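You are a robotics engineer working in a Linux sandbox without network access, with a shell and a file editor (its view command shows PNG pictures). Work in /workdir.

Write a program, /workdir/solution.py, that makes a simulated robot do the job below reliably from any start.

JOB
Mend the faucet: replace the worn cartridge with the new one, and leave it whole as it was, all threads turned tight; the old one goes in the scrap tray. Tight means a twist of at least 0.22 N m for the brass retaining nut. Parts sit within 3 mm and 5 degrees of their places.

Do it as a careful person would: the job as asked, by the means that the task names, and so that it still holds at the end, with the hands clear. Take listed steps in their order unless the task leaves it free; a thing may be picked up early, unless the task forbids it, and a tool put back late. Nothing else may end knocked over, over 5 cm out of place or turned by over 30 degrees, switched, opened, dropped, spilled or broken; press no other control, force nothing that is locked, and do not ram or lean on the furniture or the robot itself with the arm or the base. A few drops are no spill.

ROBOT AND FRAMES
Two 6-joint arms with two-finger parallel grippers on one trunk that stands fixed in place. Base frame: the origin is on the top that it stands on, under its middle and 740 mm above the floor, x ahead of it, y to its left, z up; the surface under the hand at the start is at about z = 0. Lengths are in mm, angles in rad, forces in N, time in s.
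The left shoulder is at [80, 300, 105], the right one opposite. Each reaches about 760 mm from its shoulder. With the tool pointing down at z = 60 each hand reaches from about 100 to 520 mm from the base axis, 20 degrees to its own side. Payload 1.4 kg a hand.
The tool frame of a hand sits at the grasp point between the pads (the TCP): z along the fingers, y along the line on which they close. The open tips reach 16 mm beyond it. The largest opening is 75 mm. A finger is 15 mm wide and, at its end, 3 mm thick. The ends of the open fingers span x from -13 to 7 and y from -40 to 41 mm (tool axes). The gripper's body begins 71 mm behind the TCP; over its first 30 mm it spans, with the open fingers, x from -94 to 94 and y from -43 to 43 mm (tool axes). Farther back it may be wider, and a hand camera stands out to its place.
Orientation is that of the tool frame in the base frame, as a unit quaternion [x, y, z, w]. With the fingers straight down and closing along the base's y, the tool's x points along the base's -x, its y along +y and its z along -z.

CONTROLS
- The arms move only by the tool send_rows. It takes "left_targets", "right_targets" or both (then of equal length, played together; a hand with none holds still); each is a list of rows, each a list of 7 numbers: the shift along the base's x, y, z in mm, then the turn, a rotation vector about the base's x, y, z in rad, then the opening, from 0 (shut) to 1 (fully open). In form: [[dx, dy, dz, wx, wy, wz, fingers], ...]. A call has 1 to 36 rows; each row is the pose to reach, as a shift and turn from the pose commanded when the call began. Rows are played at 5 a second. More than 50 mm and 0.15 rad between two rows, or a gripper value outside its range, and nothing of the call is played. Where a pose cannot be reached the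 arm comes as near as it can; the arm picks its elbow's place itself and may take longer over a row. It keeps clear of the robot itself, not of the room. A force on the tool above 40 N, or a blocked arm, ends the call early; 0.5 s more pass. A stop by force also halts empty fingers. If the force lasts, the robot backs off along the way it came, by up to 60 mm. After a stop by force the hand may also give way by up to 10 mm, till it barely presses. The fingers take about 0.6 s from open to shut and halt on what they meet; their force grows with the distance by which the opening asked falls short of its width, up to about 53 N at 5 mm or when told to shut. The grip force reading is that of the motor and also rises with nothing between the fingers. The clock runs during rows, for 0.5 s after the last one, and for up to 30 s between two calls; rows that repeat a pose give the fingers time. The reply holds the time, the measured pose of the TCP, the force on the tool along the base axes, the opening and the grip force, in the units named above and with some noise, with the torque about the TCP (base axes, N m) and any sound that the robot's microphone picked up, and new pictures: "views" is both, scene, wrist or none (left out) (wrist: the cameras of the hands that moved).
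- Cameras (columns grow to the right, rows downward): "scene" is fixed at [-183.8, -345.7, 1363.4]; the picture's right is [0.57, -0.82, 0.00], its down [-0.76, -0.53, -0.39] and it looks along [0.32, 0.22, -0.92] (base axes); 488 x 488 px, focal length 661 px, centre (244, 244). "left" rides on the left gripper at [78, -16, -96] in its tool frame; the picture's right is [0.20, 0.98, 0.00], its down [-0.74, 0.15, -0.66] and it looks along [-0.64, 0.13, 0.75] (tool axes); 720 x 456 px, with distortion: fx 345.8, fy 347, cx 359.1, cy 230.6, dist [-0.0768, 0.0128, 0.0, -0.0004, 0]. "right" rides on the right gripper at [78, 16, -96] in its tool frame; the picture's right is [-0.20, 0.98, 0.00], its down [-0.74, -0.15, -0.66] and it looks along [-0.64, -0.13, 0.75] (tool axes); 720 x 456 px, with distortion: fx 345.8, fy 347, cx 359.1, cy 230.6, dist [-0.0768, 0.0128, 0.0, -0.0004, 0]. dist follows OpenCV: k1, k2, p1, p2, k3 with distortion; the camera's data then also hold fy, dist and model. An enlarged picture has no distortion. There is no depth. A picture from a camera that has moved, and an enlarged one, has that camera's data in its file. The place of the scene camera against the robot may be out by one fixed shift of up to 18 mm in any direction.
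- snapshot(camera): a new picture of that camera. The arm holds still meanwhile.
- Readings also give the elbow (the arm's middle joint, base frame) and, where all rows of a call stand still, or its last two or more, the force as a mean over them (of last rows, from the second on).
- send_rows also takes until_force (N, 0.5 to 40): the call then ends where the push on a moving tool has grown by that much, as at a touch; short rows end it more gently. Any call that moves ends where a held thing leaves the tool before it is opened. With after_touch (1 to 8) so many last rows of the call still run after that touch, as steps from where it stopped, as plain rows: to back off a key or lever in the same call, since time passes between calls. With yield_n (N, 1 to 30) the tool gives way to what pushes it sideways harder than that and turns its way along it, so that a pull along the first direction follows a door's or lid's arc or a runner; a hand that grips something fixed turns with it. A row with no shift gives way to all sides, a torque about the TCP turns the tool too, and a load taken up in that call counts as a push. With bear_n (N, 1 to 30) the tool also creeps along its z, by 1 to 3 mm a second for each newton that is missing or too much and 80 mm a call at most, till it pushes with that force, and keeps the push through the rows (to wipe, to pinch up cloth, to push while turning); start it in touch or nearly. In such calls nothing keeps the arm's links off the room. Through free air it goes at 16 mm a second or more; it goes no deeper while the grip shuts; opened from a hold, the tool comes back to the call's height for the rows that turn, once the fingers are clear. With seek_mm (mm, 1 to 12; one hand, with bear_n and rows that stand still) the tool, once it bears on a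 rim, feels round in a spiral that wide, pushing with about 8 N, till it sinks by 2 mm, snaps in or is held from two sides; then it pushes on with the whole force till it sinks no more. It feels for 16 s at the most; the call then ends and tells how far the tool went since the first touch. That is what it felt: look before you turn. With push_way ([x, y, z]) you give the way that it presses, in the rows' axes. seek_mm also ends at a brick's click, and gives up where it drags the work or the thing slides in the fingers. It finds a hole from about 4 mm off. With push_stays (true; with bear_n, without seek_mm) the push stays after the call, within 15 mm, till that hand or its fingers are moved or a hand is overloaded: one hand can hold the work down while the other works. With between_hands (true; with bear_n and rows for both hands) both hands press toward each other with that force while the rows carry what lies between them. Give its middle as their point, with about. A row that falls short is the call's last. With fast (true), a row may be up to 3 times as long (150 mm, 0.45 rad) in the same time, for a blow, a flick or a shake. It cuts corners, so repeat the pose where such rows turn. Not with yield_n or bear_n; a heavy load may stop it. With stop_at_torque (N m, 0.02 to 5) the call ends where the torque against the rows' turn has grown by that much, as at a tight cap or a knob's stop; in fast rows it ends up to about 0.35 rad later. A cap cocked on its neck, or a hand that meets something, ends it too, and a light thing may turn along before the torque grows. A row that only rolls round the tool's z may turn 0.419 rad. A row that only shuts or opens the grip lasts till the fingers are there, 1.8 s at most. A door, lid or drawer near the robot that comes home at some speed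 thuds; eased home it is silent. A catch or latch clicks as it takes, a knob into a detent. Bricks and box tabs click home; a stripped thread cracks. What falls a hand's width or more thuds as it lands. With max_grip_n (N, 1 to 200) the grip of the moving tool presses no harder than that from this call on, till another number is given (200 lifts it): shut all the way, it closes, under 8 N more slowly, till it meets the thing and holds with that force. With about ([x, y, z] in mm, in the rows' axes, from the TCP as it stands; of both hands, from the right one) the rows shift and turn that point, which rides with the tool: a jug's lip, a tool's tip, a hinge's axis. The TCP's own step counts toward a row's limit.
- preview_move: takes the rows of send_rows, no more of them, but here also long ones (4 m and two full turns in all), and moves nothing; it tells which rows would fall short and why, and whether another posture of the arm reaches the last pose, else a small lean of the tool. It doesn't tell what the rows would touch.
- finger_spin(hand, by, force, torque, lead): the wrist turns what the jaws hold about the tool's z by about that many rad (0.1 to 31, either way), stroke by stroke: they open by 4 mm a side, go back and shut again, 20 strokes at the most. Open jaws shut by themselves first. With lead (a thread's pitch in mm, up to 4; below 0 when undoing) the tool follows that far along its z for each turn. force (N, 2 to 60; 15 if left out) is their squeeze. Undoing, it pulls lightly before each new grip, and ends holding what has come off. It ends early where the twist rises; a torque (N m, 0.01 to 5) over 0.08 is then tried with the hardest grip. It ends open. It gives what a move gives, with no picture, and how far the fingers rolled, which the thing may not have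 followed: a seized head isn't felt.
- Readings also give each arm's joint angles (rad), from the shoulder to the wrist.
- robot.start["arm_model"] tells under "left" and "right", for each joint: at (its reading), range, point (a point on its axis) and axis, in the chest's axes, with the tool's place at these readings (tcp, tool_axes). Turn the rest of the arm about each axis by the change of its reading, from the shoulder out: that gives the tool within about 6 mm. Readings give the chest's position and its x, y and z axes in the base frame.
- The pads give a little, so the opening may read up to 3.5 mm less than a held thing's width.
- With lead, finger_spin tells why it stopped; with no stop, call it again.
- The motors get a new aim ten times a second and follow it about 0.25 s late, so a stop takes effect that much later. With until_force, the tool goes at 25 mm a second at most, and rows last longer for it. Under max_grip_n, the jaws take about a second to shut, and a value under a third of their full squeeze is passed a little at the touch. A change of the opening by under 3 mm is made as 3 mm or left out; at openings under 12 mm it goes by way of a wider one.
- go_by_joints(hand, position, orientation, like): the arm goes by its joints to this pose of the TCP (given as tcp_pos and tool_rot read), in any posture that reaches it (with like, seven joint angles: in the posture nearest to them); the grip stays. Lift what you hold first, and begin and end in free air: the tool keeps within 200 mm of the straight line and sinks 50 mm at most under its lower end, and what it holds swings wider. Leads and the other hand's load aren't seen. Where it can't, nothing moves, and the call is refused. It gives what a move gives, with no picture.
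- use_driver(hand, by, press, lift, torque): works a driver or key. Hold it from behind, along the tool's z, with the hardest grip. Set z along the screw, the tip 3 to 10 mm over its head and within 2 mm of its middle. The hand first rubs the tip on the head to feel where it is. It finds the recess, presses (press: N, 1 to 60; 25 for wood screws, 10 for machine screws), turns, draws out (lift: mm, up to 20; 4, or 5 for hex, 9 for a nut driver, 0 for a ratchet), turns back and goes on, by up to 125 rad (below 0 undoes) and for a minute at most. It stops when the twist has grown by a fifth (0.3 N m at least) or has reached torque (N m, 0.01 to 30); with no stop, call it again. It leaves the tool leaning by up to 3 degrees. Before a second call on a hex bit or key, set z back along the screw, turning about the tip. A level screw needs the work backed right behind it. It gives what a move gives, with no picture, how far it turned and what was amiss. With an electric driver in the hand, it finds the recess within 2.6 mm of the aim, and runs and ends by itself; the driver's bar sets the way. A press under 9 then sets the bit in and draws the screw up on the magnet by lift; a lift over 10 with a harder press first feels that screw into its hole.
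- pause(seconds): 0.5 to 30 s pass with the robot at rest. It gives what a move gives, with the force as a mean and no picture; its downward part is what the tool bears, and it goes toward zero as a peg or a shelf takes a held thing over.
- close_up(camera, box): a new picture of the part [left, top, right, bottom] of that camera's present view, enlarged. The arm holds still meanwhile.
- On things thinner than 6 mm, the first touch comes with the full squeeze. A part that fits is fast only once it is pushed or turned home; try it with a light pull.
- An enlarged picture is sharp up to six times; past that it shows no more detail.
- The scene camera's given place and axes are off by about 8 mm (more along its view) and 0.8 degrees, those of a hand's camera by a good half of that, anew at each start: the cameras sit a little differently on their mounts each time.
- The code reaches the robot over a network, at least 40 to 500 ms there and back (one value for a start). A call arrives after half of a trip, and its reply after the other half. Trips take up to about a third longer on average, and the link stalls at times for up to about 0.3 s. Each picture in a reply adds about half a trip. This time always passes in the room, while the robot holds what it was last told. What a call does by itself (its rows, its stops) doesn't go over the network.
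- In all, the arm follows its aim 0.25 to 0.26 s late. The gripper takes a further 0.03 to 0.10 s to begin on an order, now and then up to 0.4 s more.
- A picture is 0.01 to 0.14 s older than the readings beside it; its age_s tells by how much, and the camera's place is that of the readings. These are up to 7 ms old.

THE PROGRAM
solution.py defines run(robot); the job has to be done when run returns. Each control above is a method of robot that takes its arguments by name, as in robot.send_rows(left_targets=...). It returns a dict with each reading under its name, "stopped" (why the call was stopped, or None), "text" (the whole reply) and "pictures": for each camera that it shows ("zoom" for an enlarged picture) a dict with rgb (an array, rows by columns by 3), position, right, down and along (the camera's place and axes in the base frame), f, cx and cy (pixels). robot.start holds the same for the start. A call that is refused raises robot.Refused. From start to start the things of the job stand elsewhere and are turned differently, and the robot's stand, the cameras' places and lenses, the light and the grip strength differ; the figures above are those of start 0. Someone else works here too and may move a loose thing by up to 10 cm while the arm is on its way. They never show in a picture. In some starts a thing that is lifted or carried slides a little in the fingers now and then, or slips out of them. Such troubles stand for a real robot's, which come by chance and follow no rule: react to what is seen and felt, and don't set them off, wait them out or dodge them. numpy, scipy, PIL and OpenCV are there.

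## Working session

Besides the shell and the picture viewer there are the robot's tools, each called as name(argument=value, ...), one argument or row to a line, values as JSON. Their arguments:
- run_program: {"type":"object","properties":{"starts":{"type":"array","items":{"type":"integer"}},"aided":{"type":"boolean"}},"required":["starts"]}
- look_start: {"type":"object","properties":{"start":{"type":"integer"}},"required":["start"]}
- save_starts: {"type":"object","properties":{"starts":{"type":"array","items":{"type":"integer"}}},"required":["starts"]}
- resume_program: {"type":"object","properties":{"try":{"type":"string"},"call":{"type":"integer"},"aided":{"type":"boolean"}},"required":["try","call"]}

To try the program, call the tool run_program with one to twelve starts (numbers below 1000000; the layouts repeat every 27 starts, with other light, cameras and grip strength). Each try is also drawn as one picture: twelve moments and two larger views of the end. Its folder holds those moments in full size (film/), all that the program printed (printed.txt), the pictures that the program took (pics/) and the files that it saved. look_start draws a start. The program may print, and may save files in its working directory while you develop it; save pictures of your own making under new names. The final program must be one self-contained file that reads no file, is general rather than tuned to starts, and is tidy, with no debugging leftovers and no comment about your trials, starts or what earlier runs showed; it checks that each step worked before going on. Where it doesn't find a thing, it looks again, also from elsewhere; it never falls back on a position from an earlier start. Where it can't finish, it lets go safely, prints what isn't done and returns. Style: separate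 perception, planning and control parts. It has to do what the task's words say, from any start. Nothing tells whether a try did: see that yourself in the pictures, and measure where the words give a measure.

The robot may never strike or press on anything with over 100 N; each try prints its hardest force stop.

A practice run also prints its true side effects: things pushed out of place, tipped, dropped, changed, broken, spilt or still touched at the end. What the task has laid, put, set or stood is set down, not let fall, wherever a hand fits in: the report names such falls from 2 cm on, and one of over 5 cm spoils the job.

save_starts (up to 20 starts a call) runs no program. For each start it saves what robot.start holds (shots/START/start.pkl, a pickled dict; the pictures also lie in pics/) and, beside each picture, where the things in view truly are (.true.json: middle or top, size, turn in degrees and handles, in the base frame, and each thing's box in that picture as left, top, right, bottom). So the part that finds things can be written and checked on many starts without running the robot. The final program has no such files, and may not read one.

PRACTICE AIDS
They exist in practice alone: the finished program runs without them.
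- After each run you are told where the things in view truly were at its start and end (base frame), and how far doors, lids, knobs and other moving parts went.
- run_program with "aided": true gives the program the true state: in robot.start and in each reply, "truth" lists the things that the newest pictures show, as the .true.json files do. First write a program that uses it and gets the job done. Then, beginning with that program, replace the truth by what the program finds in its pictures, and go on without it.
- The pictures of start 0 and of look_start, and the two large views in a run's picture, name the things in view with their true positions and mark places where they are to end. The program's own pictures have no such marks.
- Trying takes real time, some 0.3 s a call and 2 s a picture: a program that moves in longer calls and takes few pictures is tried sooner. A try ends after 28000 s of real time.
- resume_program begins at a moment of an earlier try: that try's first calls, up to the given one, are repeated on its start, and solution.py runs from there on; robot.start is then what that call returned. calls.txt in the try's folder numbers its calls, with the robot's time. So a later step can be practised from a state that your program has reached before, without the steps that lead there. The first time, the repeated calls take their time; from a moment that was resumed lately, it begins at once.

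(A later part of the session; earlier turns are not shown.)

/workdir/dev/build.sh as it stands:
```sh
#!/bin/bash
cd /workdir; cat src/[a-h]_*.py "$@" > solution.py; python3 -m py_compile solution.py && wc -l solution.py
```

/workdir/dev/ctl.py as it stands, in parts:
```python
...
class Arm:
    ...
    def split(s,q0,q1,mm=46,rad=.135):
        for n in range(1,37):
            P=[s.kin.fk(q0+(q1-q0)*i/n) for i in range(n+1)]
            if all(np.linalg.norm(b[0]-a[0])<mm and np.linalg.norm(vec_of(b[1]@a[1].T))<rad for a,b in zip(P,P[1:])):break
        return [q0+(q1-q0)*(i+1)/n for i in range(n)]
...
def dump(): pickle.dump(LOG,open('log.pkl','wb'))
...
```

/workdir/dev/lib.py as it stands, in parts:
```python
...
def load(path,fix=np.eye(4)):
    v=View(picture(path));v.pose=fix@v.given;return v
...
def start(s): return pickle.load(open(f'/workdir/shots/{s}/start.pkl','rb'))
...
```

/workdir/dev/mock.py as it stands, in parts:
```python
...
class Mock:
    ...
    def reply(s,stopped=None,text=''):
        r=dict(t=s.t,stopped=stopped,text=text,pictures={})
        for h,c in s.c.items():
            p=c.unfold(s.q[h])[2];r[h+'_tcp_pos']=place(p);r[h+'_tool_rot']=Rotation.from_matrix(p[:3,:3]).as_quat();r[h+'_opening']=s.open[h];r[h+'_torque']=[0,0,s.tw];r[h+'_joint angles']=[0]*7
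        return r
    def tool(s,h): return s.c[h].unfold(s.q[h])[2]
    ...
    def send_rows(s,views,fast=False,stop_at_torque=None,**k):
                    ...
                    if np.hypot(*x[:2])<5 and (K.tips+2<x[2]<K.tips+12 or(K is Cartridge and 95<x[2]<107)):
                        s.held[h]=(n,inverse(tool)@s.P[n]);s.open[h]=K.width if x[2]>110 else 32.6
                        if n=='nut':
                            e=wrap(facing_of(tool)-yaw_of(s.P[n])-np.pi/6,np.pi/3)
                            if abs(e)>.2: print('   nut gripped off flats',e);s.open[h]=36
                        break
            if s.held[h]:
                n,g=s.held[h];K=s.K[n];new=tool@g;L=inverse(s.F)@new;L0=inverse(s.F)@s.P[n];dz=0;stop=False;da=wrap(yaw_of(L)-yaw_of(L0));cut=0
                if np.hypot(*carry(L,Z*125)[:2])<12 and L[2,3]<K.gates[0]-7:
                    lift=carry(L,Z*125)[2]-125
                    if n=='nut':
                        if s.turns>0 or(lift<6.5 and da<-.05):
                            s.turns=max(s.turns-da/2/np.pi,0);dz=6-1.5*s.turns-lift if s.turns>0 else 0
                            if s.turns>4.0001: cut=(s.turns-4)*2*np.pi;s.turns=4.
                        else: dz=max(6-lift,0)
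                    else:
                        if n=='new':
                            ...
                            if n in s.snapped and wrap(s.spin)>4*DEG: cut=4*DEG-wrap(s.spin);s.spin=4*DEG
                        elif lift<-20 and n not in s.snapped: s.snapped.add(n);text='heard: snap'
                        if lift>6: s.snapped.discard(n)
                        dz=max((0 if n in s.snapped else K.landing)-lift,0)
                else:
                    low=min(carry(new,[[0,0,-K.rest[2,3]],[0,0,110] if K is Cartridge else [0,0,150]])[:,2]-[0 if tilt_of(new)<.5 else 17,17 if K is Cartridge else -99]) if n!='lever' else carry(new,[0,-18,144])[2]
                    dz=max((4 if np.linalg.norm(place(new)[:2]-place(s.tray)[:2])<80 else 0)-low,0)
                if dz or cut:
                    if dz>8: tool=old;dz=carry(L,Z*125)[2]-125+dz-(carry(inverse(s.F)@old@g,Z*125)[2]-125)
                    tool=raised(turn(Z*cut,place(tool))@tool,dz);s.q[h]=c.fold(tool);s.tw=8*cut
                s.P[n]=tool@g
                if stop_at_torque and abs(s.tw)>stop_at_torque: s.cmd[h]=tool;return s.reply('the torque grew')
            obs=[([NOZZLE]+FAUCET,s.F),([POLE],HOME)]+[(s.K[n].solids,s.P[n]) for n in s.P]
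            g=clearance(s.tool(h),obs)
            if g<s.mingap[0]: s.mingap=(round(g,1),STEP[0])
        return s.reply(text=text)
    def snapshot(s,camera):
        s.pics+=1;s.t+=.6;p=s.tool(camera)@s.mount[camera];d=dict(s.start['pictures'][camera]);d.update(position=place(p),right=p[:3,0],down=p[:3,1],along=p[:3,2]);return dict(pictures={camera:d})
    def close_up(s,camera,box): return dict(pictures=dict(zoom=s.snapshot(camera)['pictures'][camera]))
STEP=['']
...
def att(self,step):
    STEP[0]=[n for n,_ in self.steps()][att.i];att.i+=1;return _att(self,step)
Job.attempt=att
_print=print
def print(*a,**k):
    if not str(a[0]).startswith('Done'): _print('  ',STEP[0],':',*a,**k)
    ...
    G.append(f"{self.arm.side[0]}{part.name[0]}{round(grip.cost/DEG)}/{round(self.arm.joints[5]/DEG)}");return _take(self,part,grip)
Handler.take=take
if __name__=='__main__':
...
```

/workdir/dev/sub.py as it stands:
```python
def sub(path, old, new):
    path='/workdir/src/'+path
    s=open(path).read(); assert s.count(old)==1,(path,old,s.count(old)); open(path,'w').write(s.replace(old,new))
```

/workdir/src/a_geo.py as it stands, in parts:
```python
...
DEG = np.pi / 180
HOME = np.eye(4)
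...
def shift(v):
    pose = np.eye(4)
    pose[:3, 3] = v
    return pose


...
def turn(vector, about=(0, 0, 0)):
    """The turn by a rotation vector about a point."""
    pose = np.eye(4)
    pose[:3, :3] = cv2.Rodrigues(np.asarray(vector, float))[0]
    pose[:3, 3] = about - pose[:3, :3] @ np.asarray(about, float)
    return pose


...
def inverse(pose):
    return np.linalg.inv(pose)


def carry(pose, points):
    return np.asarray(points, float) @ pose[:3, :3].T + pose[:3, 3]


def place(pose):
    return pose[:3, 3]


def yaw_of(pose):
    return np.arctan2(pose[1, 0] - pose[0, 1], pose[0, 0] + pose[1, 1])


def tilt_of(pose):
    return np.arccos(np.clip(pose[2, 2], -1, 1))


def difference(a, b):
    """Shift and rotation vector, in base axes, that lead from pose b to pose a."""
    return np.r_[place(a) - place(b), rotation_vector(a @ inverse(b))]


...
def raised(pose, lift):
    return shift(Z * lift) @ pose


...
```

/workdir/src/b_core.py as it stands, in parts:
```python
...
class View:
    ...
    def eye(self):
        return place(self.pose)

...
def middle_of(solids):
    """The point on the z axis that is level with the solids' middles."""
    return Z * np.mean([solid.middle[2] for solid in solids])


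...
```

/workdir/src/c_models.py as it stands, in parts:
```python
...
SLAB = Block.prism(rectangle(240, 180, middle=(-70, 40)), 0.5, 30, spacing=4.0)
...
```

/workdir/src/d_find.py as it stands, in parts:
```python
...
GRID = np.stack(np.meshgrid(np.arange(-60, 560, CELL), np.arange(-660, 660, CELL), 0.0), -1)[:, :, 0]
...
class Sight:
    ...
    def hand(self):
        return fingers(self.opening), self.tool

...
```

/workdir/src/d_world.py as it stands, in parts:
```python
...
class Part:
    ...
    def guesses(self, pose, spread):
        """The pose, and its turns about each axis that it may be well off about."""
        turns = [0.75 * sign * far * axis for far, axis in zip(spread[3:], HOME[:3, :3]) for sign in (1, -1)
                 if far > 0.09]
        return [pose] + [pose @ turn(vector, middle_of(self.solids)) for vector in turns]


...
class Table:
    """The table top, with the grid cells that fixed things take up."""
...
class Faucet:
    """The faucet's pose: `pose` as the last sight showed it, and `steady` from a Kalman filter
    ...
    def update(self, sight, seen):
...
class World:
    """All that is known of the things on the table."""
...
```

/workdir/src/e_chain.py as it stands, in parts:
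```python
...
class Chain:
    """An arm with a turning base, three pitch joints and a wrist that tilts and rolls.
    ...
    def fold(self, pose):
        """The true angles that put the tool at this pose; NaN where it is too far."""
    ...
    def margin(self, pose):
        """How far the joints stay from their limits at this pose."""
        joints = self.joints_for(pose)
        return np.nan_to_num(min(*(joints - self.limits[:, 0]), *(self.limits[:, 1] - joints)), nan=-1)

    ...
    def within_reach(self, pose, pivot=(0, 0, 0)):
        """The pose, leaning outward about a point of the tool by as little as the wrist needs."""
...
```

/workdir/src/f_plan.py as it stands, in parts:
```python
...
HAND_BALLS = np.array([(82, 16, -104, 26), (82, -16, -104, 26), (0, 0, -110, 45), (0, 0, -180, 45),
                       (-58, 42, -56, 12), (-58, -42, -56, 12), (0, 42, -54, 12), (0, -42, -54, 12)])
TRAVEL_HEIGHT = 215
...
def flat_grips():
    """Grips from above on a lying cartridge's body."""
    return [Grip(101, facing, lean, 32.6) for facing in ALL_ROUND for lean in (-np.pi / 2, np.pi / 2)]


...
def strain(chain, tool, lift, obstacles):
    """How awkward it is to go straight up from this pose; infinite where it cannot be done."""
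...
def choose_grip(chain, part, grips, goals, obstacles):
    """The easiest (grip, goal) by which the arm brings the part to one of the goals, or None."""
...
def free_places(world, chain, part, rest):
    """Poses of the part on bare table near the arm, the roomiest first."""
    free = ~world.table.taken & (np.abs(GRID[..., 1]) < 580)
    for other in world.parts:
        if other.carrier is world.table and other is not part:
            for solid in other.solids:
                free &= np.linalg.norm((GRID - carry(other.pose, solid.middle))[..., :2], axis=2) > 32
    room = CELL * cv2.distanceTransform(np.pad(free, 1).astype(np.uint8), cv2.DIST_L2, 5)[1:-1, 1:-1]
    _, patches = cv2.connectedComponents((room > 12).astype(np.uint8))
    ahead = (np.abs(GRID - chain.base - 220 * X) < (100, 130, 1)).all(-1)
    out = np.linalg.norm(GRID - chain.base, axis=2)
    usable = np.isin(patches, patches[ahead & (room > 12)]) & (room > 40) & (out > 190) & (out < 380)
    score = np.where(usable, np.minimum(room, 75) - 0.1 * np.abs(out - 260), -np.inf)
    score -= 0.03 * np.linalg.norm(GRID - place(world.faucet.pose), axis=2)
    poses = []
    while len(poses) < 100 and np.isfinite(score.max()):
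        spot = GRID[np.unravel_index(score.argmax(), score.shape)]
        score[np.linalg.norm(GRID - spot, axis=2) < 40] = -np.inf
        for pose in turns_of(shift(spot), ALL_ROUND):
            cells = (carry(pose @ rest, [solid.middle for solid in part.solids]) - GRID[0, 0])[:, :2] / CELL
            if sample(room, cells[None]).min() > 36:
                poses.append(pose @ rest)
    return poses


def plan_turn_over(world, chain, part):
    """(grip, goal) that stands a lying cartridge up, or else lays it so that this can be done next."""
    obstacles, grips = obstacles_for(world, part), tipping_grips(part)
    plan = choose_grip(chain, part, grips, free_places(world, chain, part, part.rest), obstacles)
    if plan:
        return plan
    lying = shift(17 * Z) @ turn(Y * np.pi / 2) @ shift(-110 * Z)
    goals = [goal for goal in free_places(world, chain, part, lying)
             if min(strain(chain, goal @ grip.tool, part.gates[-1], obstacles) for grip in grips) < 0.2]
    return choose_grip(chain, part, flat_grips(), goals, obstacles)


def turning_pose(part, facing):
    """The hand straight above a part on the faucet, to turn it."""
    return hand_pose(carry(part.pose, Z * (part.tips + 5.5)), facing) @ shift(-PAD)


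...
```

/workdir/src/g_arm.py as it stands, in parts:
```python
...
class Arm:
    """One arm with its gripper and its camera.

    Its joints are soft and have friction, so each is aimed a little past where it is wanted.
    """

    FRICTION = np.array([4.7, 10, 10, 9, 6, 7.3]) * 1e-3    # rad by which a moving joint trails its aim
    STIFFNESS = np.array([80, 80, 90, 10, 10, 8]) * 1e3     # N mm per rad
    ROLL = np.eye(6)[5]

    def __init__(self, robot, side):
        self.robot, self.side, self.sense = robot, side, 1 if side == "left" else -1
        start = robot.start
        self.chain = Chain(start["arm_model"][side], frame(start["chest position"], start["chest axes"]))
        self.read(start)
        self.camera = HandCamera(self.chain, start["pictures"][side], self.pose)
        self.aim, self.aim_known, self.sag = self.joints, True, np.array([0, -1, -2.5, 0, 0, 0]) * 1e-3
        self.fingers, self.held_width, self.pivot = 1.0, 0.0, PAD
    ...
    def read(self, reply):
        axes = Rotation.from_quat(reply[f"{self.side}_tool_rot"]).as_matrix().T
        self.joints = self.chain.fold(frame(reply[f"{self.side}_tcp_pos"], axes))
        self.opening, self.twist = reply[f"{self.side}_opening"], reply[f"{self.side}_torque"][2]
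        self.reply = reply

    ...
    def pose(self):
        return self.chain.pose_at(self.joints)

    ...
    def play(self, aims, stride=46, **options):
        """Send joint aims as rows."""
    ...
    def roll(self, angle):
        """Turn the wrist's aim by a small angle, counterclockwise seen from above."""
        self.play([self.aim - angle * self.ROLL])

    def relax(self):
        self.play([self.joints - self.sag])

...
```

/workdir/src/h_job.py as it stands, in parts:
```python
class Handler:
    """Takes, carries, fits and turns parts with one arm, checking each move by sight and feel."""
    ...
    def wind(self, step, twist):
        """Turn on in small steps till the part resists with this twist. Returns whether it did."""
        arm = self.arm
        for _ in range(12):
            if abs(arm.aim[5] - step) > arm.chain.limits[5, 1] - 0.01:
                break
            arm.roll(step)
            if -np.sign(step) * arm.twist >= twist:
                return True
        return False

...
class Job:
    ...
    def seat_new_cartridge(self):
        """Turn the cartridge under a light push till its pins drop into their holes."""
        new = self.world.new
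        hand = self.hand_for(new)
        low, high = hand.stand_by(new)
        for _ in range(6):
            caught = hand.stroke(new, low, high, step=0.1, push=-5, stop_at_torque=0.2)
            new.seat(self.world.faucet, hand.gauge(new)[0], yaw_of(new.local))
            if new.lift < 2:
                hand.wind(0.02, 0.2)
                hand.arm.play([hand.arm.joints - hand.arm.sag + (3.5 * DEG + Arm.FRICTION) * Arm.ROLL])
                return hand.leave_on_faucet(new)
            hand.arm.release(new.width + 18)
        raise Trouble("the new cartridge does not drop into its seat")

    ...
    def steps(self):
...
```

```bash
cd /workdir; python3 - <<'E'
s=open('dev/mock.py').read()
a=s.index("                    if dz>8: tool=old");b=s.index("                s.P[n]=tool@g")
s=s[:a]+"""                    if on: tool=s.F@raised(turn(Z*(yaw_of(L)+cut)),lift+dz)@inverse(g) if np.isfinite(c.fold(s.F@raised(turn(Z*(yaw_of(L)+cut)),lift+dz)@inverse(g))).all() else tool
                    else: tool=raised(tool,dz)
                    s.q[h]=c.fold(tool);s.tw=8*cut
"""+s[b:]
s=s.replace("                if np.hypot(*carry(L,Z*125)[:2])<12 and L[2,3]<K.gates[0]-7:","                on=np.hypot(*carry(L0,Z*125)[:2])<8 and L[2,3]<K.gates[0]-7\n                if on:")
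open('dev/mock.py','w').write(s)
E
cat > dev/mocks.sh <<'E'
cd /workdir;(python3 dev/mock.py $(seq 0 13) > /tmp/m1.txt 2>&1 &  python3 dev/mock.py $(seq 14 26) > /tmp/m2.txt 2>&1; wait); cat /tmp/m1.txt /tmp/m2.txt | sed 's/np.float64//' | grep -v Stopped | uniq | cut -c1-160
E
bash dev/mocks.sh | head -50
```

```text
0 6s t=604 231 102 ((22.8), 'put the dome on') turns 4.0 spin 1 3 rl8/9 rd0/-4 lw25/6 rn8/-1 rn4/2 rd0/2 rl8/-3
   tighten the nut :    nut gripped off flats -0.3575566026875018
   tighten the nut : Trouble: the fingers missed the nut.
   tighten the nut :    nut gripped off flats -0.3575573796945438
   tighten the nut : Trouble: the fingers missed the nut.
   tighten the nut :    nut gripped off flats -0.35755702859031924
   tighten the nut : Trouble: the fingers missed the nut.
1 5s t=633 278 88 ((18.8), 'unscrew the nut') turns 3.9 spin -7 1 ll8/0 ld0/5 lw8/5 rn12/-6 ln4/-4
2 5s t=576 220 96 ((22.3), 'put the dome on') turns 4.0 spin 1 3 rl12/6 rd4/6 lw8/1 rn8/5 rn8/6 rd4/1 rl12/-1
3 6s t=651 245 114 ((24.4), 'take the dome off') turns 4.0 spin 0 3 rn90/-17 rn54/107 rl8/36 rd0/-5 lw20/-1 rn8/-5 rn4/2 ld16/21 rl8/22
4 6s t=639 239 116 ((24.1), 'put the dome on') turns 4.0 spin 0 3 rn90/15 rn54/110 rl8/6 rd0/5 lw20/-2 rn8/-2 rn4/5 rd0/3 rl8/8
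5 5s t=577 219 96 ((24.6), 'put the dome on') turns 4.0 spin 0 3 rl12/0 rd8/0 lw12/-2 rn12/4 rn8/0 rd8/6 rl12/4
6 6s t=625 231 108 ((19.1), 'put the nut on') turns 4.0 spin 0 3 rn54/-65 rl12/-55 rd0/3 lw12/5 rn8/1 rn4/4 rd0/-2 rl12/1
7 5s t=608 226 106 ((18.1), 'take the dome off') turns 4.0 spin 1 3 rn54/-83 rl8/4 rd0/3 lw30/0 rn8/-7 ln30/-39 rd0/1 rl8/0
   tighten the nut :    nut gripped off flats -0.35740090345441755
   tighten the nut : Trouble: the fingers missed the nut.
   tighten the nut :    nut gripped off flats -0.357399628134052
   tighten the nut : Trouble: the fingers missed the nut.
   tighten the nut :    nut gripped off flats -0.357399639265091
   tighten the nut : Trouble: the fingers missed the nut.
8 5s t=633 278 86 ((18.6), 'put the nut on') turns 3.9 spin -10 1 ll8/3 ld4/-6 lw8/8 rn12/4 ln4/5
9 6s t=661 248 116 ((24.6), 'take the dome off') turns 4.0 spin 1 3 rn90/37 rn54/111 rl12/21 rd4/-6 lw30/-3 rn8/-3 rn8/-5 ld30/7 rl12/6
10 6s t=633 238 114 ((22.7), 'put the dome on') turns 4.0 spin 0 3 rn90/12 rn54/109 rl8/-2 rd4/3 lw30/1 rn8/-2 rn4/-15 rd4/6 rl8/-2
11 6s t=638 237 112 ((22.1), 'put the dome on') turns 4.0 spin 0 3 rn90/-27 rn54/98 rl8/2 rd4/2 lw16/6 rn8/2 rn8/5 rd4/7 rl8/-4
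12 5s t=595 227 98 ((24.4), 'put the dome on') turns 4.0 spin 1 3 rl8/8 rd4/-6 lw12/7 rn8/5 rn8/4 rd4/-1 rl8/-4
13 5s t=586 226 102 ((22.3), 'put the dome on') turns 4.0 spin 0 3 rl12/35 rd4/6 lw25/1 rn8/3 rn8/-6 rd4/-4 rl12/8
   tighten the nut :    nut gripped off flats -0.3573996145885331
   tighten the nut : Trouble: the fingers missed the nut.
   tighten the nut :    nut gripped off flats -0.35739884443648007
   tighten the nut : Trouble: the fingers missed the nut.
   tighten the nut :    nut gripped off flats -0.3574004955298892
   tighten the nut : Trouble: the fingers missed the nut.
14 6s t=674 288 100 ((25.3), 'take the dome off') turns 3.9 spin -6 1 rn90/50 rn54/106 ll12/40 ld8/-4 lw8/-4 rn12/-6 ln8/-6
15 6s t=630 238 106 ((24.6), 'take the dome off') turns 4.0 spin 1 3 rn54/-104 rl8/1 rd4/1 lw16/-5 rn8/-6 rn8/1 rd4/6 rl8/4
16 5s t=586 220 98 ((24.6), 'put the dome on') turns 4.0 spin 1 3 rl12/40 rd4/-3 lw12/7 rn8/27 rn8/3 rd4/4 rl12/3
17 5s t=577 217 100 ((23.7), 'put the dome on') turns 4.0 spin 0 3 rl8/1 rd0/5 lw20/5 rn8/3 rn4/4 rd0/6 rl8/0
   tighten the nut :    nut gripped off flats -0.3572425113766634
   tighten the nut : Trouble: the fingers missed the nut.
   tighten the nut :    nut gripped off flats -0.35724073868525597
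   tighten the nut : Trouble: the fingers missed the nut.
   tighten the nut :    nut gripped off flats -0.3572403026556755
   tighten the nut : Trouble: the fingers missed the nut.
18 5s t=663 307 86 ((12.2), 'put the nut on') turns 3.9 spin -6 1 ll8/2 ld0/6 lw8/7 rn12/-1 ln4/3
   tighten the nut :    nut gripped off flats -0.3573993751795813
   tighten the nut : Trouble: the fingers missed the nut.
   tighten the nut :    nut gripped off flats -0.35739942377615563
   tighten the nut : Trouble: the fingers missed the nut.
   tighten the nut :    nut gripped off flats -0.35739916983565856
   tighten the nut : Trouble: the fingers missed the nut.
19 5s t=627 276 85 ((24.6), 'take the dome off') turns 3.9 spin -7 1 ll8/13 ld4/0 lw8/0 rn12/-8 ln4/-6
```

```bash
cd /workdir; python3 - <<'E'
exec(open('/workdir/dev/lib.py').read())
st=start(0);c=Chain(st['arm_model']['left'],shift([0,0,105]));print(c.limits,c.axes,c.zero)
E
```

```text
[[-2.58  3.02]
 [-1.54  2.06]
 [ 0.03  3.05]
 [-1.54  1.54]
 [ 0.03  3.11]
 [-2.06  2.06]] [[ 0.  0. -1.]
 [ 0.  1.  0.]
 [ 0.  1.  0.]
 [ 0.  1.  0.]
 [ 1. -0. -0.]
 [ 0. -0.  1.]] [0.   0.44 1.33 1.38 1.57 0.  ]
```

```bash
cd /workdir; python3 - <<'E'
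exec(open('/workdir/dev/sub.py').read())
sub('g_arm.py','''    ROLL = np.eye(6)[5]
''','')
sub('g_arm.py','''        """Turn the wrist's aim by a small angle, counterclockwise seen from above."""
        self.play([self.aim - angle * self.ROLL])
''','''        """Turn the wrist's aim by a small angle, counterclockwise seen from above. Returns whether it could."""
        aim = self.aim + np.eye(6)[5] * angle * self.chain.axes[5, 2]
        if abs(aim[5]) > self.chain.limits[5, 1]:
            return False
        self.play([aim])
        return True
''')
sub('h_job.py','''            if abs(arm.aim[5] - step) > arm.chain.limits[5, 1] - 0.01:
                break
            arm.roll(step)
''','''            if not arm.roll(step):
                break
''')
sub('h_job.py','''                hand.arm.play([hand.arm.joints - hand.arm.sag + (3.5 * DEG + Arm.FRICTION) * Arm.ROLL])
''','''                hand.arm.relax()
                hand.arm.roll(-4 * DEG)
''')
sub('f_plan.py','''    free = ~world.table.taken & (np.abs(GRID[..., 1]) < 580)
''','''    side = GRID[..., 1] * np.sign(chain.base[1])
    free = ~world.table.taken & (side > 40) & (side < 580)
''')
E
bash dev/mocks.sh | head -50
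```

```text
0 5s t=605 232 102 ((22.7), 'put the dome on') turns 4.0 spin 0 3 rl8/9 rd0/-4 lw25/6 rn8/-1 rn4/2 rd0/2 rl8/-3
1 5s t=603 230 102 ((18.8), 'unscrew the nut') turns 4.0 spin 0 3 ll8/0 ld0/5 lw8/5 rn12/-6 ln4/-4 ld0/-5 ll8/1
2 5s t=577 221 96 ((22.3), 'put the dome on') turns 4.0 spin 0 3 rl12/6 rd4/6 lw8/1 rn8/5 rn8/6 rd4/1 rl12/-1
3 6s t=652 246 116 ((21.9), 'put the dome on') turns 4.0 spin 0 3 rn90/-17 rn54/107 rl8/36 rd0/-5 lw20/-1 rn8/-5 rn4/1 rd0/-6 rl8/22
4 6s t=640 240 116 ((24.1), 'put the dome on') turns 4.0 spin 0 3 rn90/15 rn54/110 rl8/6 rd0/5 lw20/-2 rn8/-2 rn4/5 rd0/3 rl8/8
5 5s t=578 220 96 ((24.5), 'put the dome on') turns 4.0 spin 0 3 rl12/0 rd8/0 lw12/-2 rn12/4 rn8/0 rd8/6 rl12/4
6 6s t=626 232 108 ((19.1), 'put the nut on') turns 4.0 spin 0 3 rn54/-65 rl12/-55 rd0/3 lw12/5 rn8/1 rn4/4 rd0/-2 rl12/1
   unscrew the nut : Trouble: there is no room for the nut.
7 3s t=270 100 44 ((18.1), 'take the dome off') turns 0.0 spin -81 1 rn54/-83 rl8/4 rd0/3
8 6s t=600 229 98 ((18.6), 'put the nut on') turns 4.0 spin 0 3 ll8/3 ld4/-6 lw8/8 rn12/4 ln4/5 ld4/-7 ll8/-3
9 6s t=661 250 118 ((22.1), 'put the dome on') turns 4.0 spin 0 3 rn90/37 rn54/111 rl12/21 rd4/-6 lw30/-3 rn8/-3 rn8/4 rd4/-5 rl12/6
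10 6s t=634 239 114 ((22.7), 'put the dome on') turns 4.0 spin 0 3 rn90/12 rn54/109 rl8/-2 rd4/3 lw30/1 rn8/-2 rn4/-15 rd4/6 rl8/-2
11 6s t=639 238 112 ((22.1), 'put the dome on') turns 4.0 spin 0 3 rn90/-27 rn54/98 rl8/2 rd4/2 lw16/6 rn8/2 rn8/5 rd4/7 rl8/-4
12 5s t=596 228 98 ((24.4), 'put the dome on') turns 4.0 spin 0 3 rl8/8 rd4/-6 lw12/7 rn8/5 rn8/4 rd4/-1 rl8/-4
13 5s t=587 227 102 ((22.2), 'put the dome on') turns 4.0 spin 0 3 rl12/35 rd4/6 lw25/1 rn8/3 rn8/-6 rd4/-4 rl12/8
14 6s t=640 237 112 ((22.7), 'put the dome on') turns 4.0 spin 0 3 rn90/50 rn54/106 ll12/40 ld8/-4 lw8/-4 rn12/-6 ln8/-6 ld8/0 ll12/-5
15 5s t=631 239 106 ((24.6), 'take the dome off') turns 4.0 spin 0 3 rn54/-104 rl8/1 rd4/1 lw16/-5 rn8/-6 rn8/1 rd4/6 rl8/4
16 5s t=587 221 98 ((24.6), 'put the dome on') turns 4.0 spin 0 3 rl12/40 rd4/-3 lw12/7 rn8/27 rn8/3 rd4/4 rl12/3
17 5s t=578 218 100 ((23.7), 'put the dome on') turns 4.0 spin 0 3 rl8/1 rd0/5 lw20/5 rn8/3 rn4/4 rd0/6 rl8/0
18 5s t=640 259 100 ((12.2), 'put the nut on') turns 4.0 spin 0 3 ll8/2 ld0/6 lw8/7 rn12/-1 ln4/3 ld0/0 ll8/4
19 6s t=593 227 97 ((22.7), 'put the dome on') turns 4.0 spin 0 3 ll8/13 ld4/0 lw8/0 rn12/-8 ln4/-6 ld4/-18 ll8/17
20 6s t=636 241 110 ((5.0), 'stand the new cartridge up') turns 4.0 spin 0 3 rn54/102 rl8/6 rd0/-3 lw16/2 rn8/-4 rn4/3 rd0/3 rl8/3
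   unscrew the nut : Trouble: there is no room for the nut.
21 2s t=231 90 36 ((25.3), 'take the dome off') turns 0.0 spin -105 1 ll12/41 ld8/-3
22 6s t=594 225 98 ((24.5), 'put the dome on') turns 4.0 spin 0 3 rl12/-1 rd4/3 lw12/-2 rn8/-8 rn8/7 rd4/5 rl12/-3
23 6s t=599 228 100 ((20.4), 'tighten the nut') turns 4.0 spin 0 3 rl8/-37 rd0/4 lw12/5 rn8/0 rn4/-1 rd0/-5 rl8/4
24 5s t=587 221 102 ((23.3), 'put the dome on') turns 4.0 spin 0 3 rl12/18 rd4/3 lw25/0 rn8/3 rn8/1 rd4/2 rl12/3
25 5s t=601 229 101 ((22.0), 'put the dome on') turns 4.0 spin 0 3 rl12/37 rd0/-5 lw16/-6 rn8/5 rn4/6 rd0/0 rl8/-2
26 5s t=592 228 98 ((24.5), 'put the dome on') turns 4.0 spin 0 3 rl8/5 rd4/-4 lw30/8 rn8/2 rn8/2 rd4/7 rl8/0
```

```bash
cd /workdir; python3 - <<'E'
exec(open('/workdir/dev/sub.py').read())
sub('f_plan.py','(0, 42, -54, 12), (0, -42, -54, 12)])','(0, 42, -54, 12), (0, -42, -54, 12),\n                       (0, 36, 0, 7), (0, -36, 0, 7)])')
sub('f_plan.py','(room > 40) & (out > 190) & (out < 380)','(room > 32) & (out > 180) & (out < 430)')
sub('f_plan.py','.min() > 36:','.min() > 28:')
E
bash dev/mocks.sh | awk '{print $1,$3,$6,$7,$8,$9,$10,$11,$12,$13,$14,$15}' | cut -c1-70 | paste - - ; ls runs/023_start0/pics | head -8; head -12 runs/023_start0/calls.txt; ls runs/023_start0
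```

```text
unscrew nut there is no room to turn the nut.  	0 t=144 ((4.0), 'take the dome off') turns 4.0 spin 15 1
unscrew nut there is no room to turn the nut.  	1 t=141 ((3.9), 'take the dome off') turns 4.0 spin 52 1
unscrew nut there is no room to turn the nut.  	2 t=141 ((4.0), 'take the dome off') turns 4.0 spin -67 1
stand new : Trouble: the new cartridge cannot be stood up. 	3 t=83 ((33.8), 'survey the table') turns 4.0 spin -72 3 
unscrew nut there is no room to turn the nut.  	4 t=212 ((3.8), 'take the dome off') turns 4.0 spin -9 1
unscrew nut there is no room to turn the nut.  	5 t=142 ((3.9), 'take the dome off') turns 4.0 spin -175 1
unscrew nut there is no room to turn the nut.  	6 t=171 ((3.9), 'take the dome off') turns 4.0 spin 133 1
unscrew nut there is no room to turn the nut.  	7 t=180 ((4.0), 'take the dome off') turns 4.0 spin -81 1
unscrew nut there is no room to turn the nut.  	8 t=147 ((4.0), 'take the dome off') turns 4.0 spin 115 1
unscrew nut there is no room to turn the nut.  	9 t=212 ((3.9), 'take the dome off') turns 4.0 spin -143 1
stand new : Trouble: the new cartridge cannot be stood up. 	10 t=83 ((28.8), 'survey the table') turns 4.0 spin -62 3 
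stand new : Trouble: the new cartridge cannot be stood up. 	11 t=83 ((36.3), 'survey the table') turns 4.0 spin -144 3 
unscrew nut there is no room to turn the nut.  	12 t=141 ((3.9), 'take the dome off') turns 4.0 spin 68 1
unscrew nut there is no room to turn the nut.  	13 t=143 ((3.9), 'take the dome off') turns 4.0 spin -68 1
unscrew nut there is no room to turn the nut.  	14 t=211 ((4.0), 'take the dome off') turns 4.0 spin -107 1
unscrew nut there is no room to turn the nut.  	15 t=180 ((3.9), 'take the dome off') turns 4.0 spin 124 1
unscrew nut there is no room to turn the nut.  	16 t=133 ((3.9), 'take the dome off') turns 4.0 spin 34 1
unscrew nut there is no room to turn the nut.  	17 t=143 ((3.9), 'take the dome off') turns 4.0 spin -159 1
unscrew nut there is no room to turn the nut.  	18 t=142 ((3.9), 'take the dome off') turns 4.0 spin 101 1
unscrew nut there is no room to turn the nut.  	19 t=143 ((4.0), 'take the dome off') turns 4.0 spin 99 1
unscrew nut there is no room to turn the nut.  	20 t=178 ((4.0), 'take the dome off') turns 4.0 spin 44 1
unscrew nut there is no room to turn the nut.  	21 t=145 ((4.0), 'take the dome off') turns 4.0 spin -105 1
unscrew nut there is no room to turn the nut.  	22 t=142 ((3.9), 'take the dome off') turns 4.0 spin 32 1
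unscrew nut there is no room to turn the nut.  	23 t=131 ((3.9), 'take the dome off') turns 4.0 spin 46 1
unscrew nut there is no room to turn the nut.  	24 t=145 ((4.0), 'take the dome off') turns 4.0 spin -153 1
unscrew nut there is no room to turn the nut.  	25 t=137 ((4.0), 'take the dome off') turns 4.0 spin 78 1
unscrew nut there is no room to turn the nut.  	26 t=143 ((3.9), 'take the dome off') turns 4.0 spin 24 1
000_left.json
000_left.png
000_right.json
000_right.png
000_scene.json
000_scene.png
004_right.json
004_right.png
1 1.0 s send_rows
2 6.0 s send_rows
3 6.1 s snapshot
4 7.6 s send_rows
5 7.8 s snapshot
6 9.3 s send_rows
7 9.4 s snapshot
8 10.9 s send_rows
9 11.0 s snapshot
10 12.5 s send_rows
11 12.7 s snapshot
12 15.2 s send_rows
calls.txt
film
film.png
log.pkl
pics
printed.txt
solution.py
```

```bash
cd /workdir; python3 - <<'E'
exec(open('/workdir/dev/sub.py').read())
sub('f_plan.py','(0, 42, -54, 12), (0, -42, -54, 12),\n                       (0, 36, 0, 7), (0, -36, 0, 7)])','(0, 42, -54, 12), (0, -42, -54, 12)])')
sub('f_plan.py','axis=2) > 32\n','axis=2) > 38\n')
sub('f_plan.py','''    goals = [goal for goal in free_places(world, chain, part, lying)
             if min(strain(chain, goal @ grip.tool, part.gates[-1], obstacles) for grip in grips) < 0.2]
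    return choose_grip(chain, part, flat_grips(), goals, obstacles)
''','''    goals = [goal for goal in free_places(world, chain, part, lying)
             if any(strain(chain, goal @ grip.tool, part.gates[-1], obstacles) < np.inf
                    and chain.margin(goal @ grip.tool) > 0.25 for grip in grips)]
    return choose_grip(chain, part, flat_grips(), goals, obstacles)
''')
E
bash dev/mocks.sh | awk '{print $1,$3,$6,$(NF-8),$(NF-7),$(NF-6)}' | cut -c1-60 | paste - - - 
cat > dev/dbg.py <<'E'


# ---- development logging -------------------------------------------------
import pickle, json, os, time, builtins, traceback
D = dict(n=0, t=0.0, truth=None, fits=[], calls=[], job=None)
LOGF = open("log.txt", "w")
CFG = json.load(open("/workdir/dev/cfg.json"))
def fmt(v, n=1): return "[" + " ".join(f"{x:.{n}f}" for x in np.ravel(v)) + "]"
def print(*a): LOGF.write(f"{D['n']} t={D['t']:.0f} " + " ".join(map(str, a)) + "\n"); LOGF.flush()
def dfmt(a, b): return fmt(difference(a, b) * [1, 1, 1, 57.3, 57.3, 57.3])
class Spy:
    def __init__(s, r): s.r, s.start, s.Refused = r, r.start, r.Refused
    def __getattr__(s, name):
        def call(**k):
            r = getattr(s.r, name)(**k); D["n"] += 1; D["t"] = r.get("t", D["t"])
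            if r.get("truth"): D["truth"] = r["truth"]
            for p in r.get("pictures", {}).values(): p["n"] = D["n"]
            odd = [l for l in r["text"].split("\n") if not l.startswith(("left_", "right_", "chest", "t:")) and "joints allow" not in l]
            if odd and name not in ("snapshot", "close_up"): print("    !", name, " | ".join(odd)[:300])
            D["calls"].append((D["n"], name, {a: b for a, b in r.items() if a not in ("pictures", "text")}))
            return r
        return call
def wrapm(cls, name, after):
    f = getattr(cls, name)
    def g(s, *a, **k):
        out = f(s, *a, **k); after(s, out, *a, **k); return out
    setattr(cls, name, g)
wrapm(View, "__init__", lambda s, o, p: setattr(s, "n", p.get("n", 0)))
def sname(solids):
    return "+".join(n for n in ("FAUCET", "CARTRIDGE", "NUT", "DOME", "LEVER") if globals()[n][0] in solids)
def after_locate(s, out, solids, guesses, reach, depth, spread, others=(), tries=3):
    D["last"] = out
    D["fits"].append(dict(solids=sname(solids), guesses=guesses, reach=reach, depth=depth, spread=spread, others=[(sname(a), b) for a, b in others],
                          views=[(v.n, v.pose) for v in s.views], tool=s.tool, opening=s.opening, out=out, truth=D["truth"], side=int(s.camera.chain.base[1] > 0)))
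    if D["job"].hands and len(D["job"].hands[0].world.parts) and reach != 12:
        m = shift(Z * 130 if SLAB in solids else middle_of(solids))
        print("      fit", sname(solids), "r%d" % reach, "%.2f" % out[1], dfmt(out[0] @ m, guesses[len(guesses) // 2 if reach == 36 else 0] @ m))
wrapm(Sight, "locate", after_locate)
TN = {"lever": "faucet lever", "dome": "chrome dome", "nut": "brass retaining nut"}
def truth(part):
    T = {t["name"]: t for t in D["truth"] or []}; t = T.get(TN.get(part.name, part.name))
    return t and f"T {t['centre']} yaw {t['yaw']} tilt {t['tilt']} z {t['foot_top_z']}"
wrapm(World, "see", lambda s, o, part, sight: print("    see", part.name, o, fmt(part.middle), "tilt %.0f" % (tilt_of(part.pose) / DEG), truth(part) or ""))
wrapm(World, "gauge", lambda s, o, part, sight: print("    gauge", part.name, "lift %.1f yaw %.1f" % (o[0], o[1] / DEG), truth(part) or ""))
wrapm(Arm, "settle", lambda s, o, pose: print("    settle", dfmt(s.pose, s.chain.within_reach(pose, s.pivot)), "sag", fmt(s.sag * 1e3)))
wrapm(Arm, "slide", lambda s, o, pose, step=6, push=0: print("    slide z=%.1f" % pose[2, 3], "push", push, dfmt(s.pose, s.chain.within_reach(pose, s.pivot)), "f", fmt(s.reply[s.side + "_ft_force"], 0)))
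wrapm(Arm, "travel", lambda s, o, pose: print("    travel", s.side, fmt(place(pose), 0), dfmt(s.pose, s.chain.within_reach(pose, s.pivot))))
wrapm(Arm, "shut", lambda s, o, w: print("    shut", w, s.opening, s.reply[s.side + "_gripper_force"]))
wrapm(Arm, "roll", lambda s, o, a: print("    roll %.3f" % a, "twist", s.twist, "j6 %.3f" % s.joints[5]))
wrapm(Handler, "stroke", lambda s, o, part, *a, **k: print("    stroke", o, "lift %.1f" % part.lift, "twist", s.arm.twist, "open", s.arm.opening, dfmt(s.arm.pose, turning_pose(part, a[1]))))
wrapm(Handler, "press_home", lambda s, o, part: print("    pressed f", fmt(s.arm.reply[s.arm.side + "_ft_force"], 0), "lift", fmt((inverse(s.world.faucet.pose) @ part.pose @ shift(Z * 140))[:3, 3] - Z * 140)))
wrapm(Handler, "meet_faucet", lambda s, o: print("  offsets", fmt(s.arm.chain.offsets / DEG), fmt(place(s.world.faucet.steady))))
def before(cls, name, text):
    f = getattr(cls, name)
    def g(s, *a, **k):
        print(" ", name, text(s, *a, **k)); return f(s, *a, **k)
    setattr(cls, name, g)
before(Handler, "hover", lambda s, part, grip: f"{s.arm.side} {part.name} lean {grip.cost / DEG:.0f}")
before(Handler, "take", lambda s, part, grip: part.name)
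before(Handler, "set_down", lambda s, part, goal: f"{part.name} {fmt(place(goal @ inverse(part.rest)), 0)}")
before(Handler, "line_up", lambda s, part, yaw, lift, tol, nudge: f"{part.name} {lift} nudge {fmt(nudge)}")
before(Handler, "search", lambda s, part: part.name)
ARMF = ("aim", "aim_known", "sag", "fingers", "held_width", "pivot", "retired")
def dump_state(job, index):
    w = job.world
    if not w or not w.new.carrier: return
    who = [w.faucet, w.table, *job.arms]
    S = dict(index=index, arms=[dict({k: getattr(a, k) for k in ARMF}, offsets=a.chain.offsets, cam={k: v for k, v in vars(a.camera).items() if k != "chain"}) for a in job.arms],
             faucet={k: v for k, v in vars(w.faucet).items() if k != "chains"}, taken=w.table.taken, tray=w.tray, parts=[(who.index(p.carrier), p.local) for p in w.parts],
             start={k: v for k, v in D["start"].items() if k in ("arm_model", "chest position", "chest axes")})
    pickle.dump(S, open(f"state_{D['n']}.pkl", "wb"))
def load_state(robot, S):
    reply = robot.start; robot.start = dict(pickle.load(open("/workdir/shots/0/start.pkl", "rb")), **S["start"]); D["start"] = robot.start
    job = Job(robot); job.world = w = World.__new__(World)
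    for a, s in zip(job.arms, S["arms"]):
        a.chain.offsets = s.pop("offsets"); vars(a.camera).update(s.pop("cam")); vars(a).update(s); a.read(robot.pause(seconds=0.5))
    w.faucet = Faucet([a.chain for a in job.arms], HOME); vars(w.faucet).update(S["faucet"]); w.table, w.tray = Table(S["taken"]), S["tray"]
    who = [w.faucet, w.table, *job.arms]
    w.parts = w.lever, w.dome, w.nut, w.worn, w.new = [K(n, who[i], l) for K, n, (i, l) in zip((Lever, Dome, Nut, Cartridge, Cartridge), ("lever", "dome", "nut", "worn cartridge", "new cartridge"), S["parts"])]
    job.hands = [Handler(a, w) for a in job.arms]
    return job
_run, _Job = run, Job
def run(robot):
    global Job
    robot = Spy(robot); D["start"] = robot.start; t0 = time.time(); first = 0
    if "arm_model" in robot.start and robot.start.get("t", 0) < 1: job = _Job(robot)
    else:
        S = pickle.load(open(CFG["state"], "rb")); D["n"] = int(CFG["state"].split("_")[-1][:-4]); job = load_state(robot, S); first = S["index"]
    D["job"] = job; steps = job.steps()[first:CFG.get("last", 99)]; job.steps = lambda: list(steps); att = job.attempt; done = []
    def attempt(step):
        dump_state(job, first + len(done)); att(step); done.append(1)
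    job.attempt = attempt; Job = lambda robot: job
    try: _run(robot)
    except Exception: print(traceback.format_exc())
    if len(done) < len(steps):
        with suppress(Exception):
            robot.snapshot(camera="scene"); robot.close_up(camera="scene", box=[150, 150, 488, 488])
    pickle.dump({k: D[k] for k in ("fits", "calls")}, open("log.pkl", "wb"))
    L = open("log.txt").read()
    builtins.print(f"{len(done)}/{len(steps)} troubles {L.count('Trouble:')} t={D['t']:.0f} real {time.time() - t0:.0f}")
E
echo '{}' > dev/cfg.json; dev/build.sh dev/dbg.py
cat > /tmp/d.py <<'E'
__name__='x';exec(open('/workdir/dev/mock.py').read().replace("Handler.take=take","").replace("Job.attempt=att",""))
os.chdir('/tmp');print=_print
for k in('snapshot','close_up'):
    def mk(f): return lambda s,**k: dict(f(s,**k),text='')
    setattr(Mock,k,mk(getattr(Mock,k)))
Mock.pause=lambda s,seconds:s.reply()
exec(open('/workdir/dev/dbg.py').read())
M=Mock(4);run(M)
E
python3 /tmp/d.py; wc /tmp/log.txt; tail -5 /tmp/log.txt
```

```text
0 t=607 ((22.7), 0 3 rl8/9	1 t=608 ((18.8), 0 3 ll8/0	2 t=578 ((22.2), 0 3 rl12/6
3 t=653 ((21.9), rn90/-17 rn54/89 rl8/36	4 t=642 ((24.0), rn90/15 rn54/92 rl8/6	5 t=576 ((24.6), 0 3 rl12/0
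6 t=626 ((19.1), 3 rn54/-65 rl12/-55	7 t=611 ((21.7), 3 rn54/-83 rl8/4	8 t=603 ((23.3), 0 3 ll8/3
9 t=660 ((22.1), rn90/37 rn54/94 rl12/21	10 t=628 ((22.2), rn90/12 rn54/92 rl8/-2	11 t=637 ((22.9), rn90/-27 rn54/98 rl8/2
12 t=596 ((24.4), 0 3 rl8/8	13 t=590 ((22.2), 0 3 rl12/35	14 t=643 ((22.7), rn90/50 rn54/97 ll12/40
15 t=628 ((24.6), 3 rn54/-104 rl8/1	16 t=587 ((24.6), 0 3 rl12/40	17 t=578 ((23.7), 0 3 rl8/1
18 t=644 ((14.4), 0 3 ll8/2	19 t=596 ((22.7), 0 3 ll8/13	20 t=634 ((5.0), 3 rn54/102 rl8/-3
21 t=562 ((25.3), 0 3 ll12/41	22 t=594 ((24.5), 0 3 rl12/-1	23 t=599 ((20.4), 0 3 rl8/-37
24 t=586 ((23.3), 0 3 rl12/18	25 t=601 ((22.0), 0 3 rl12/37	26 t=592 ((24.5), 0 3 rl8/5
1740 solution.py
0/12 troubles 0 t=2 real 0
 16  67 607 /tmp/log.txt
    ~~~~~~~~~^^^^^^^^^^^^^^^^^^^^^^^^^^^^^^^^^^^^^^^^^^^^^^^^^^^^^^^
  File "<string>", line 26, in g
  File "<string>", line 46, in <lambda>
KeyError: 'right_ft_force'
```

```bash
cd /workdir; sed -i "s/r\[h+'_joint angles'\]=\[0\]\*7/r[h+'_joint angles']=[0]*7;r[h+'_ft_force']=[0]*3;r[h+'_gripper_force']=0/" dev/mock.py; python3 /tmp/d.py; wc /tmp/log.txt; tail -3 /tmp/log.txt; wc -l src/*
```

```text
1/12 troubles 0 t=78 real 1
  84  614 4071 /tmp/log.txt
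  File "<string>", line 86, in close_up
TypeError: mk.<locals>.<lambda>() takes 1 positional argument but 2 were given

  113 src/a_geo.py
  295 src/b_core.py
   56 src/c_models.py
  178 src/d_find.py
  167 src/d_world.py
   84 src/e_chain.py
  137 src/f_plan.py
  171 src/g_arm.py
  439 src/h_job.py
 1640 total
```

```bash
cd /workdir; sed -i 's/lambda s,\*\*k: dict(f(s,\*\*k)/lambda s,*a,**k: dict(f(s,*a,**k)/' /tmp/d.py; python3 /tmp/d.py; wc /tmp/log.txt; tail -3 /tmp/log.txt
```

```text
12/12 troubles 0 t=642 real 6
  561  4628 25898 /tmp/log.txt
355 t=637 Done: put the lever on.
356 t=642     ! send_rows 
356 t=642     travel right [271 -415 215] [0.2 0.0 0.4 -0.1 -0.1 -0.0]
```

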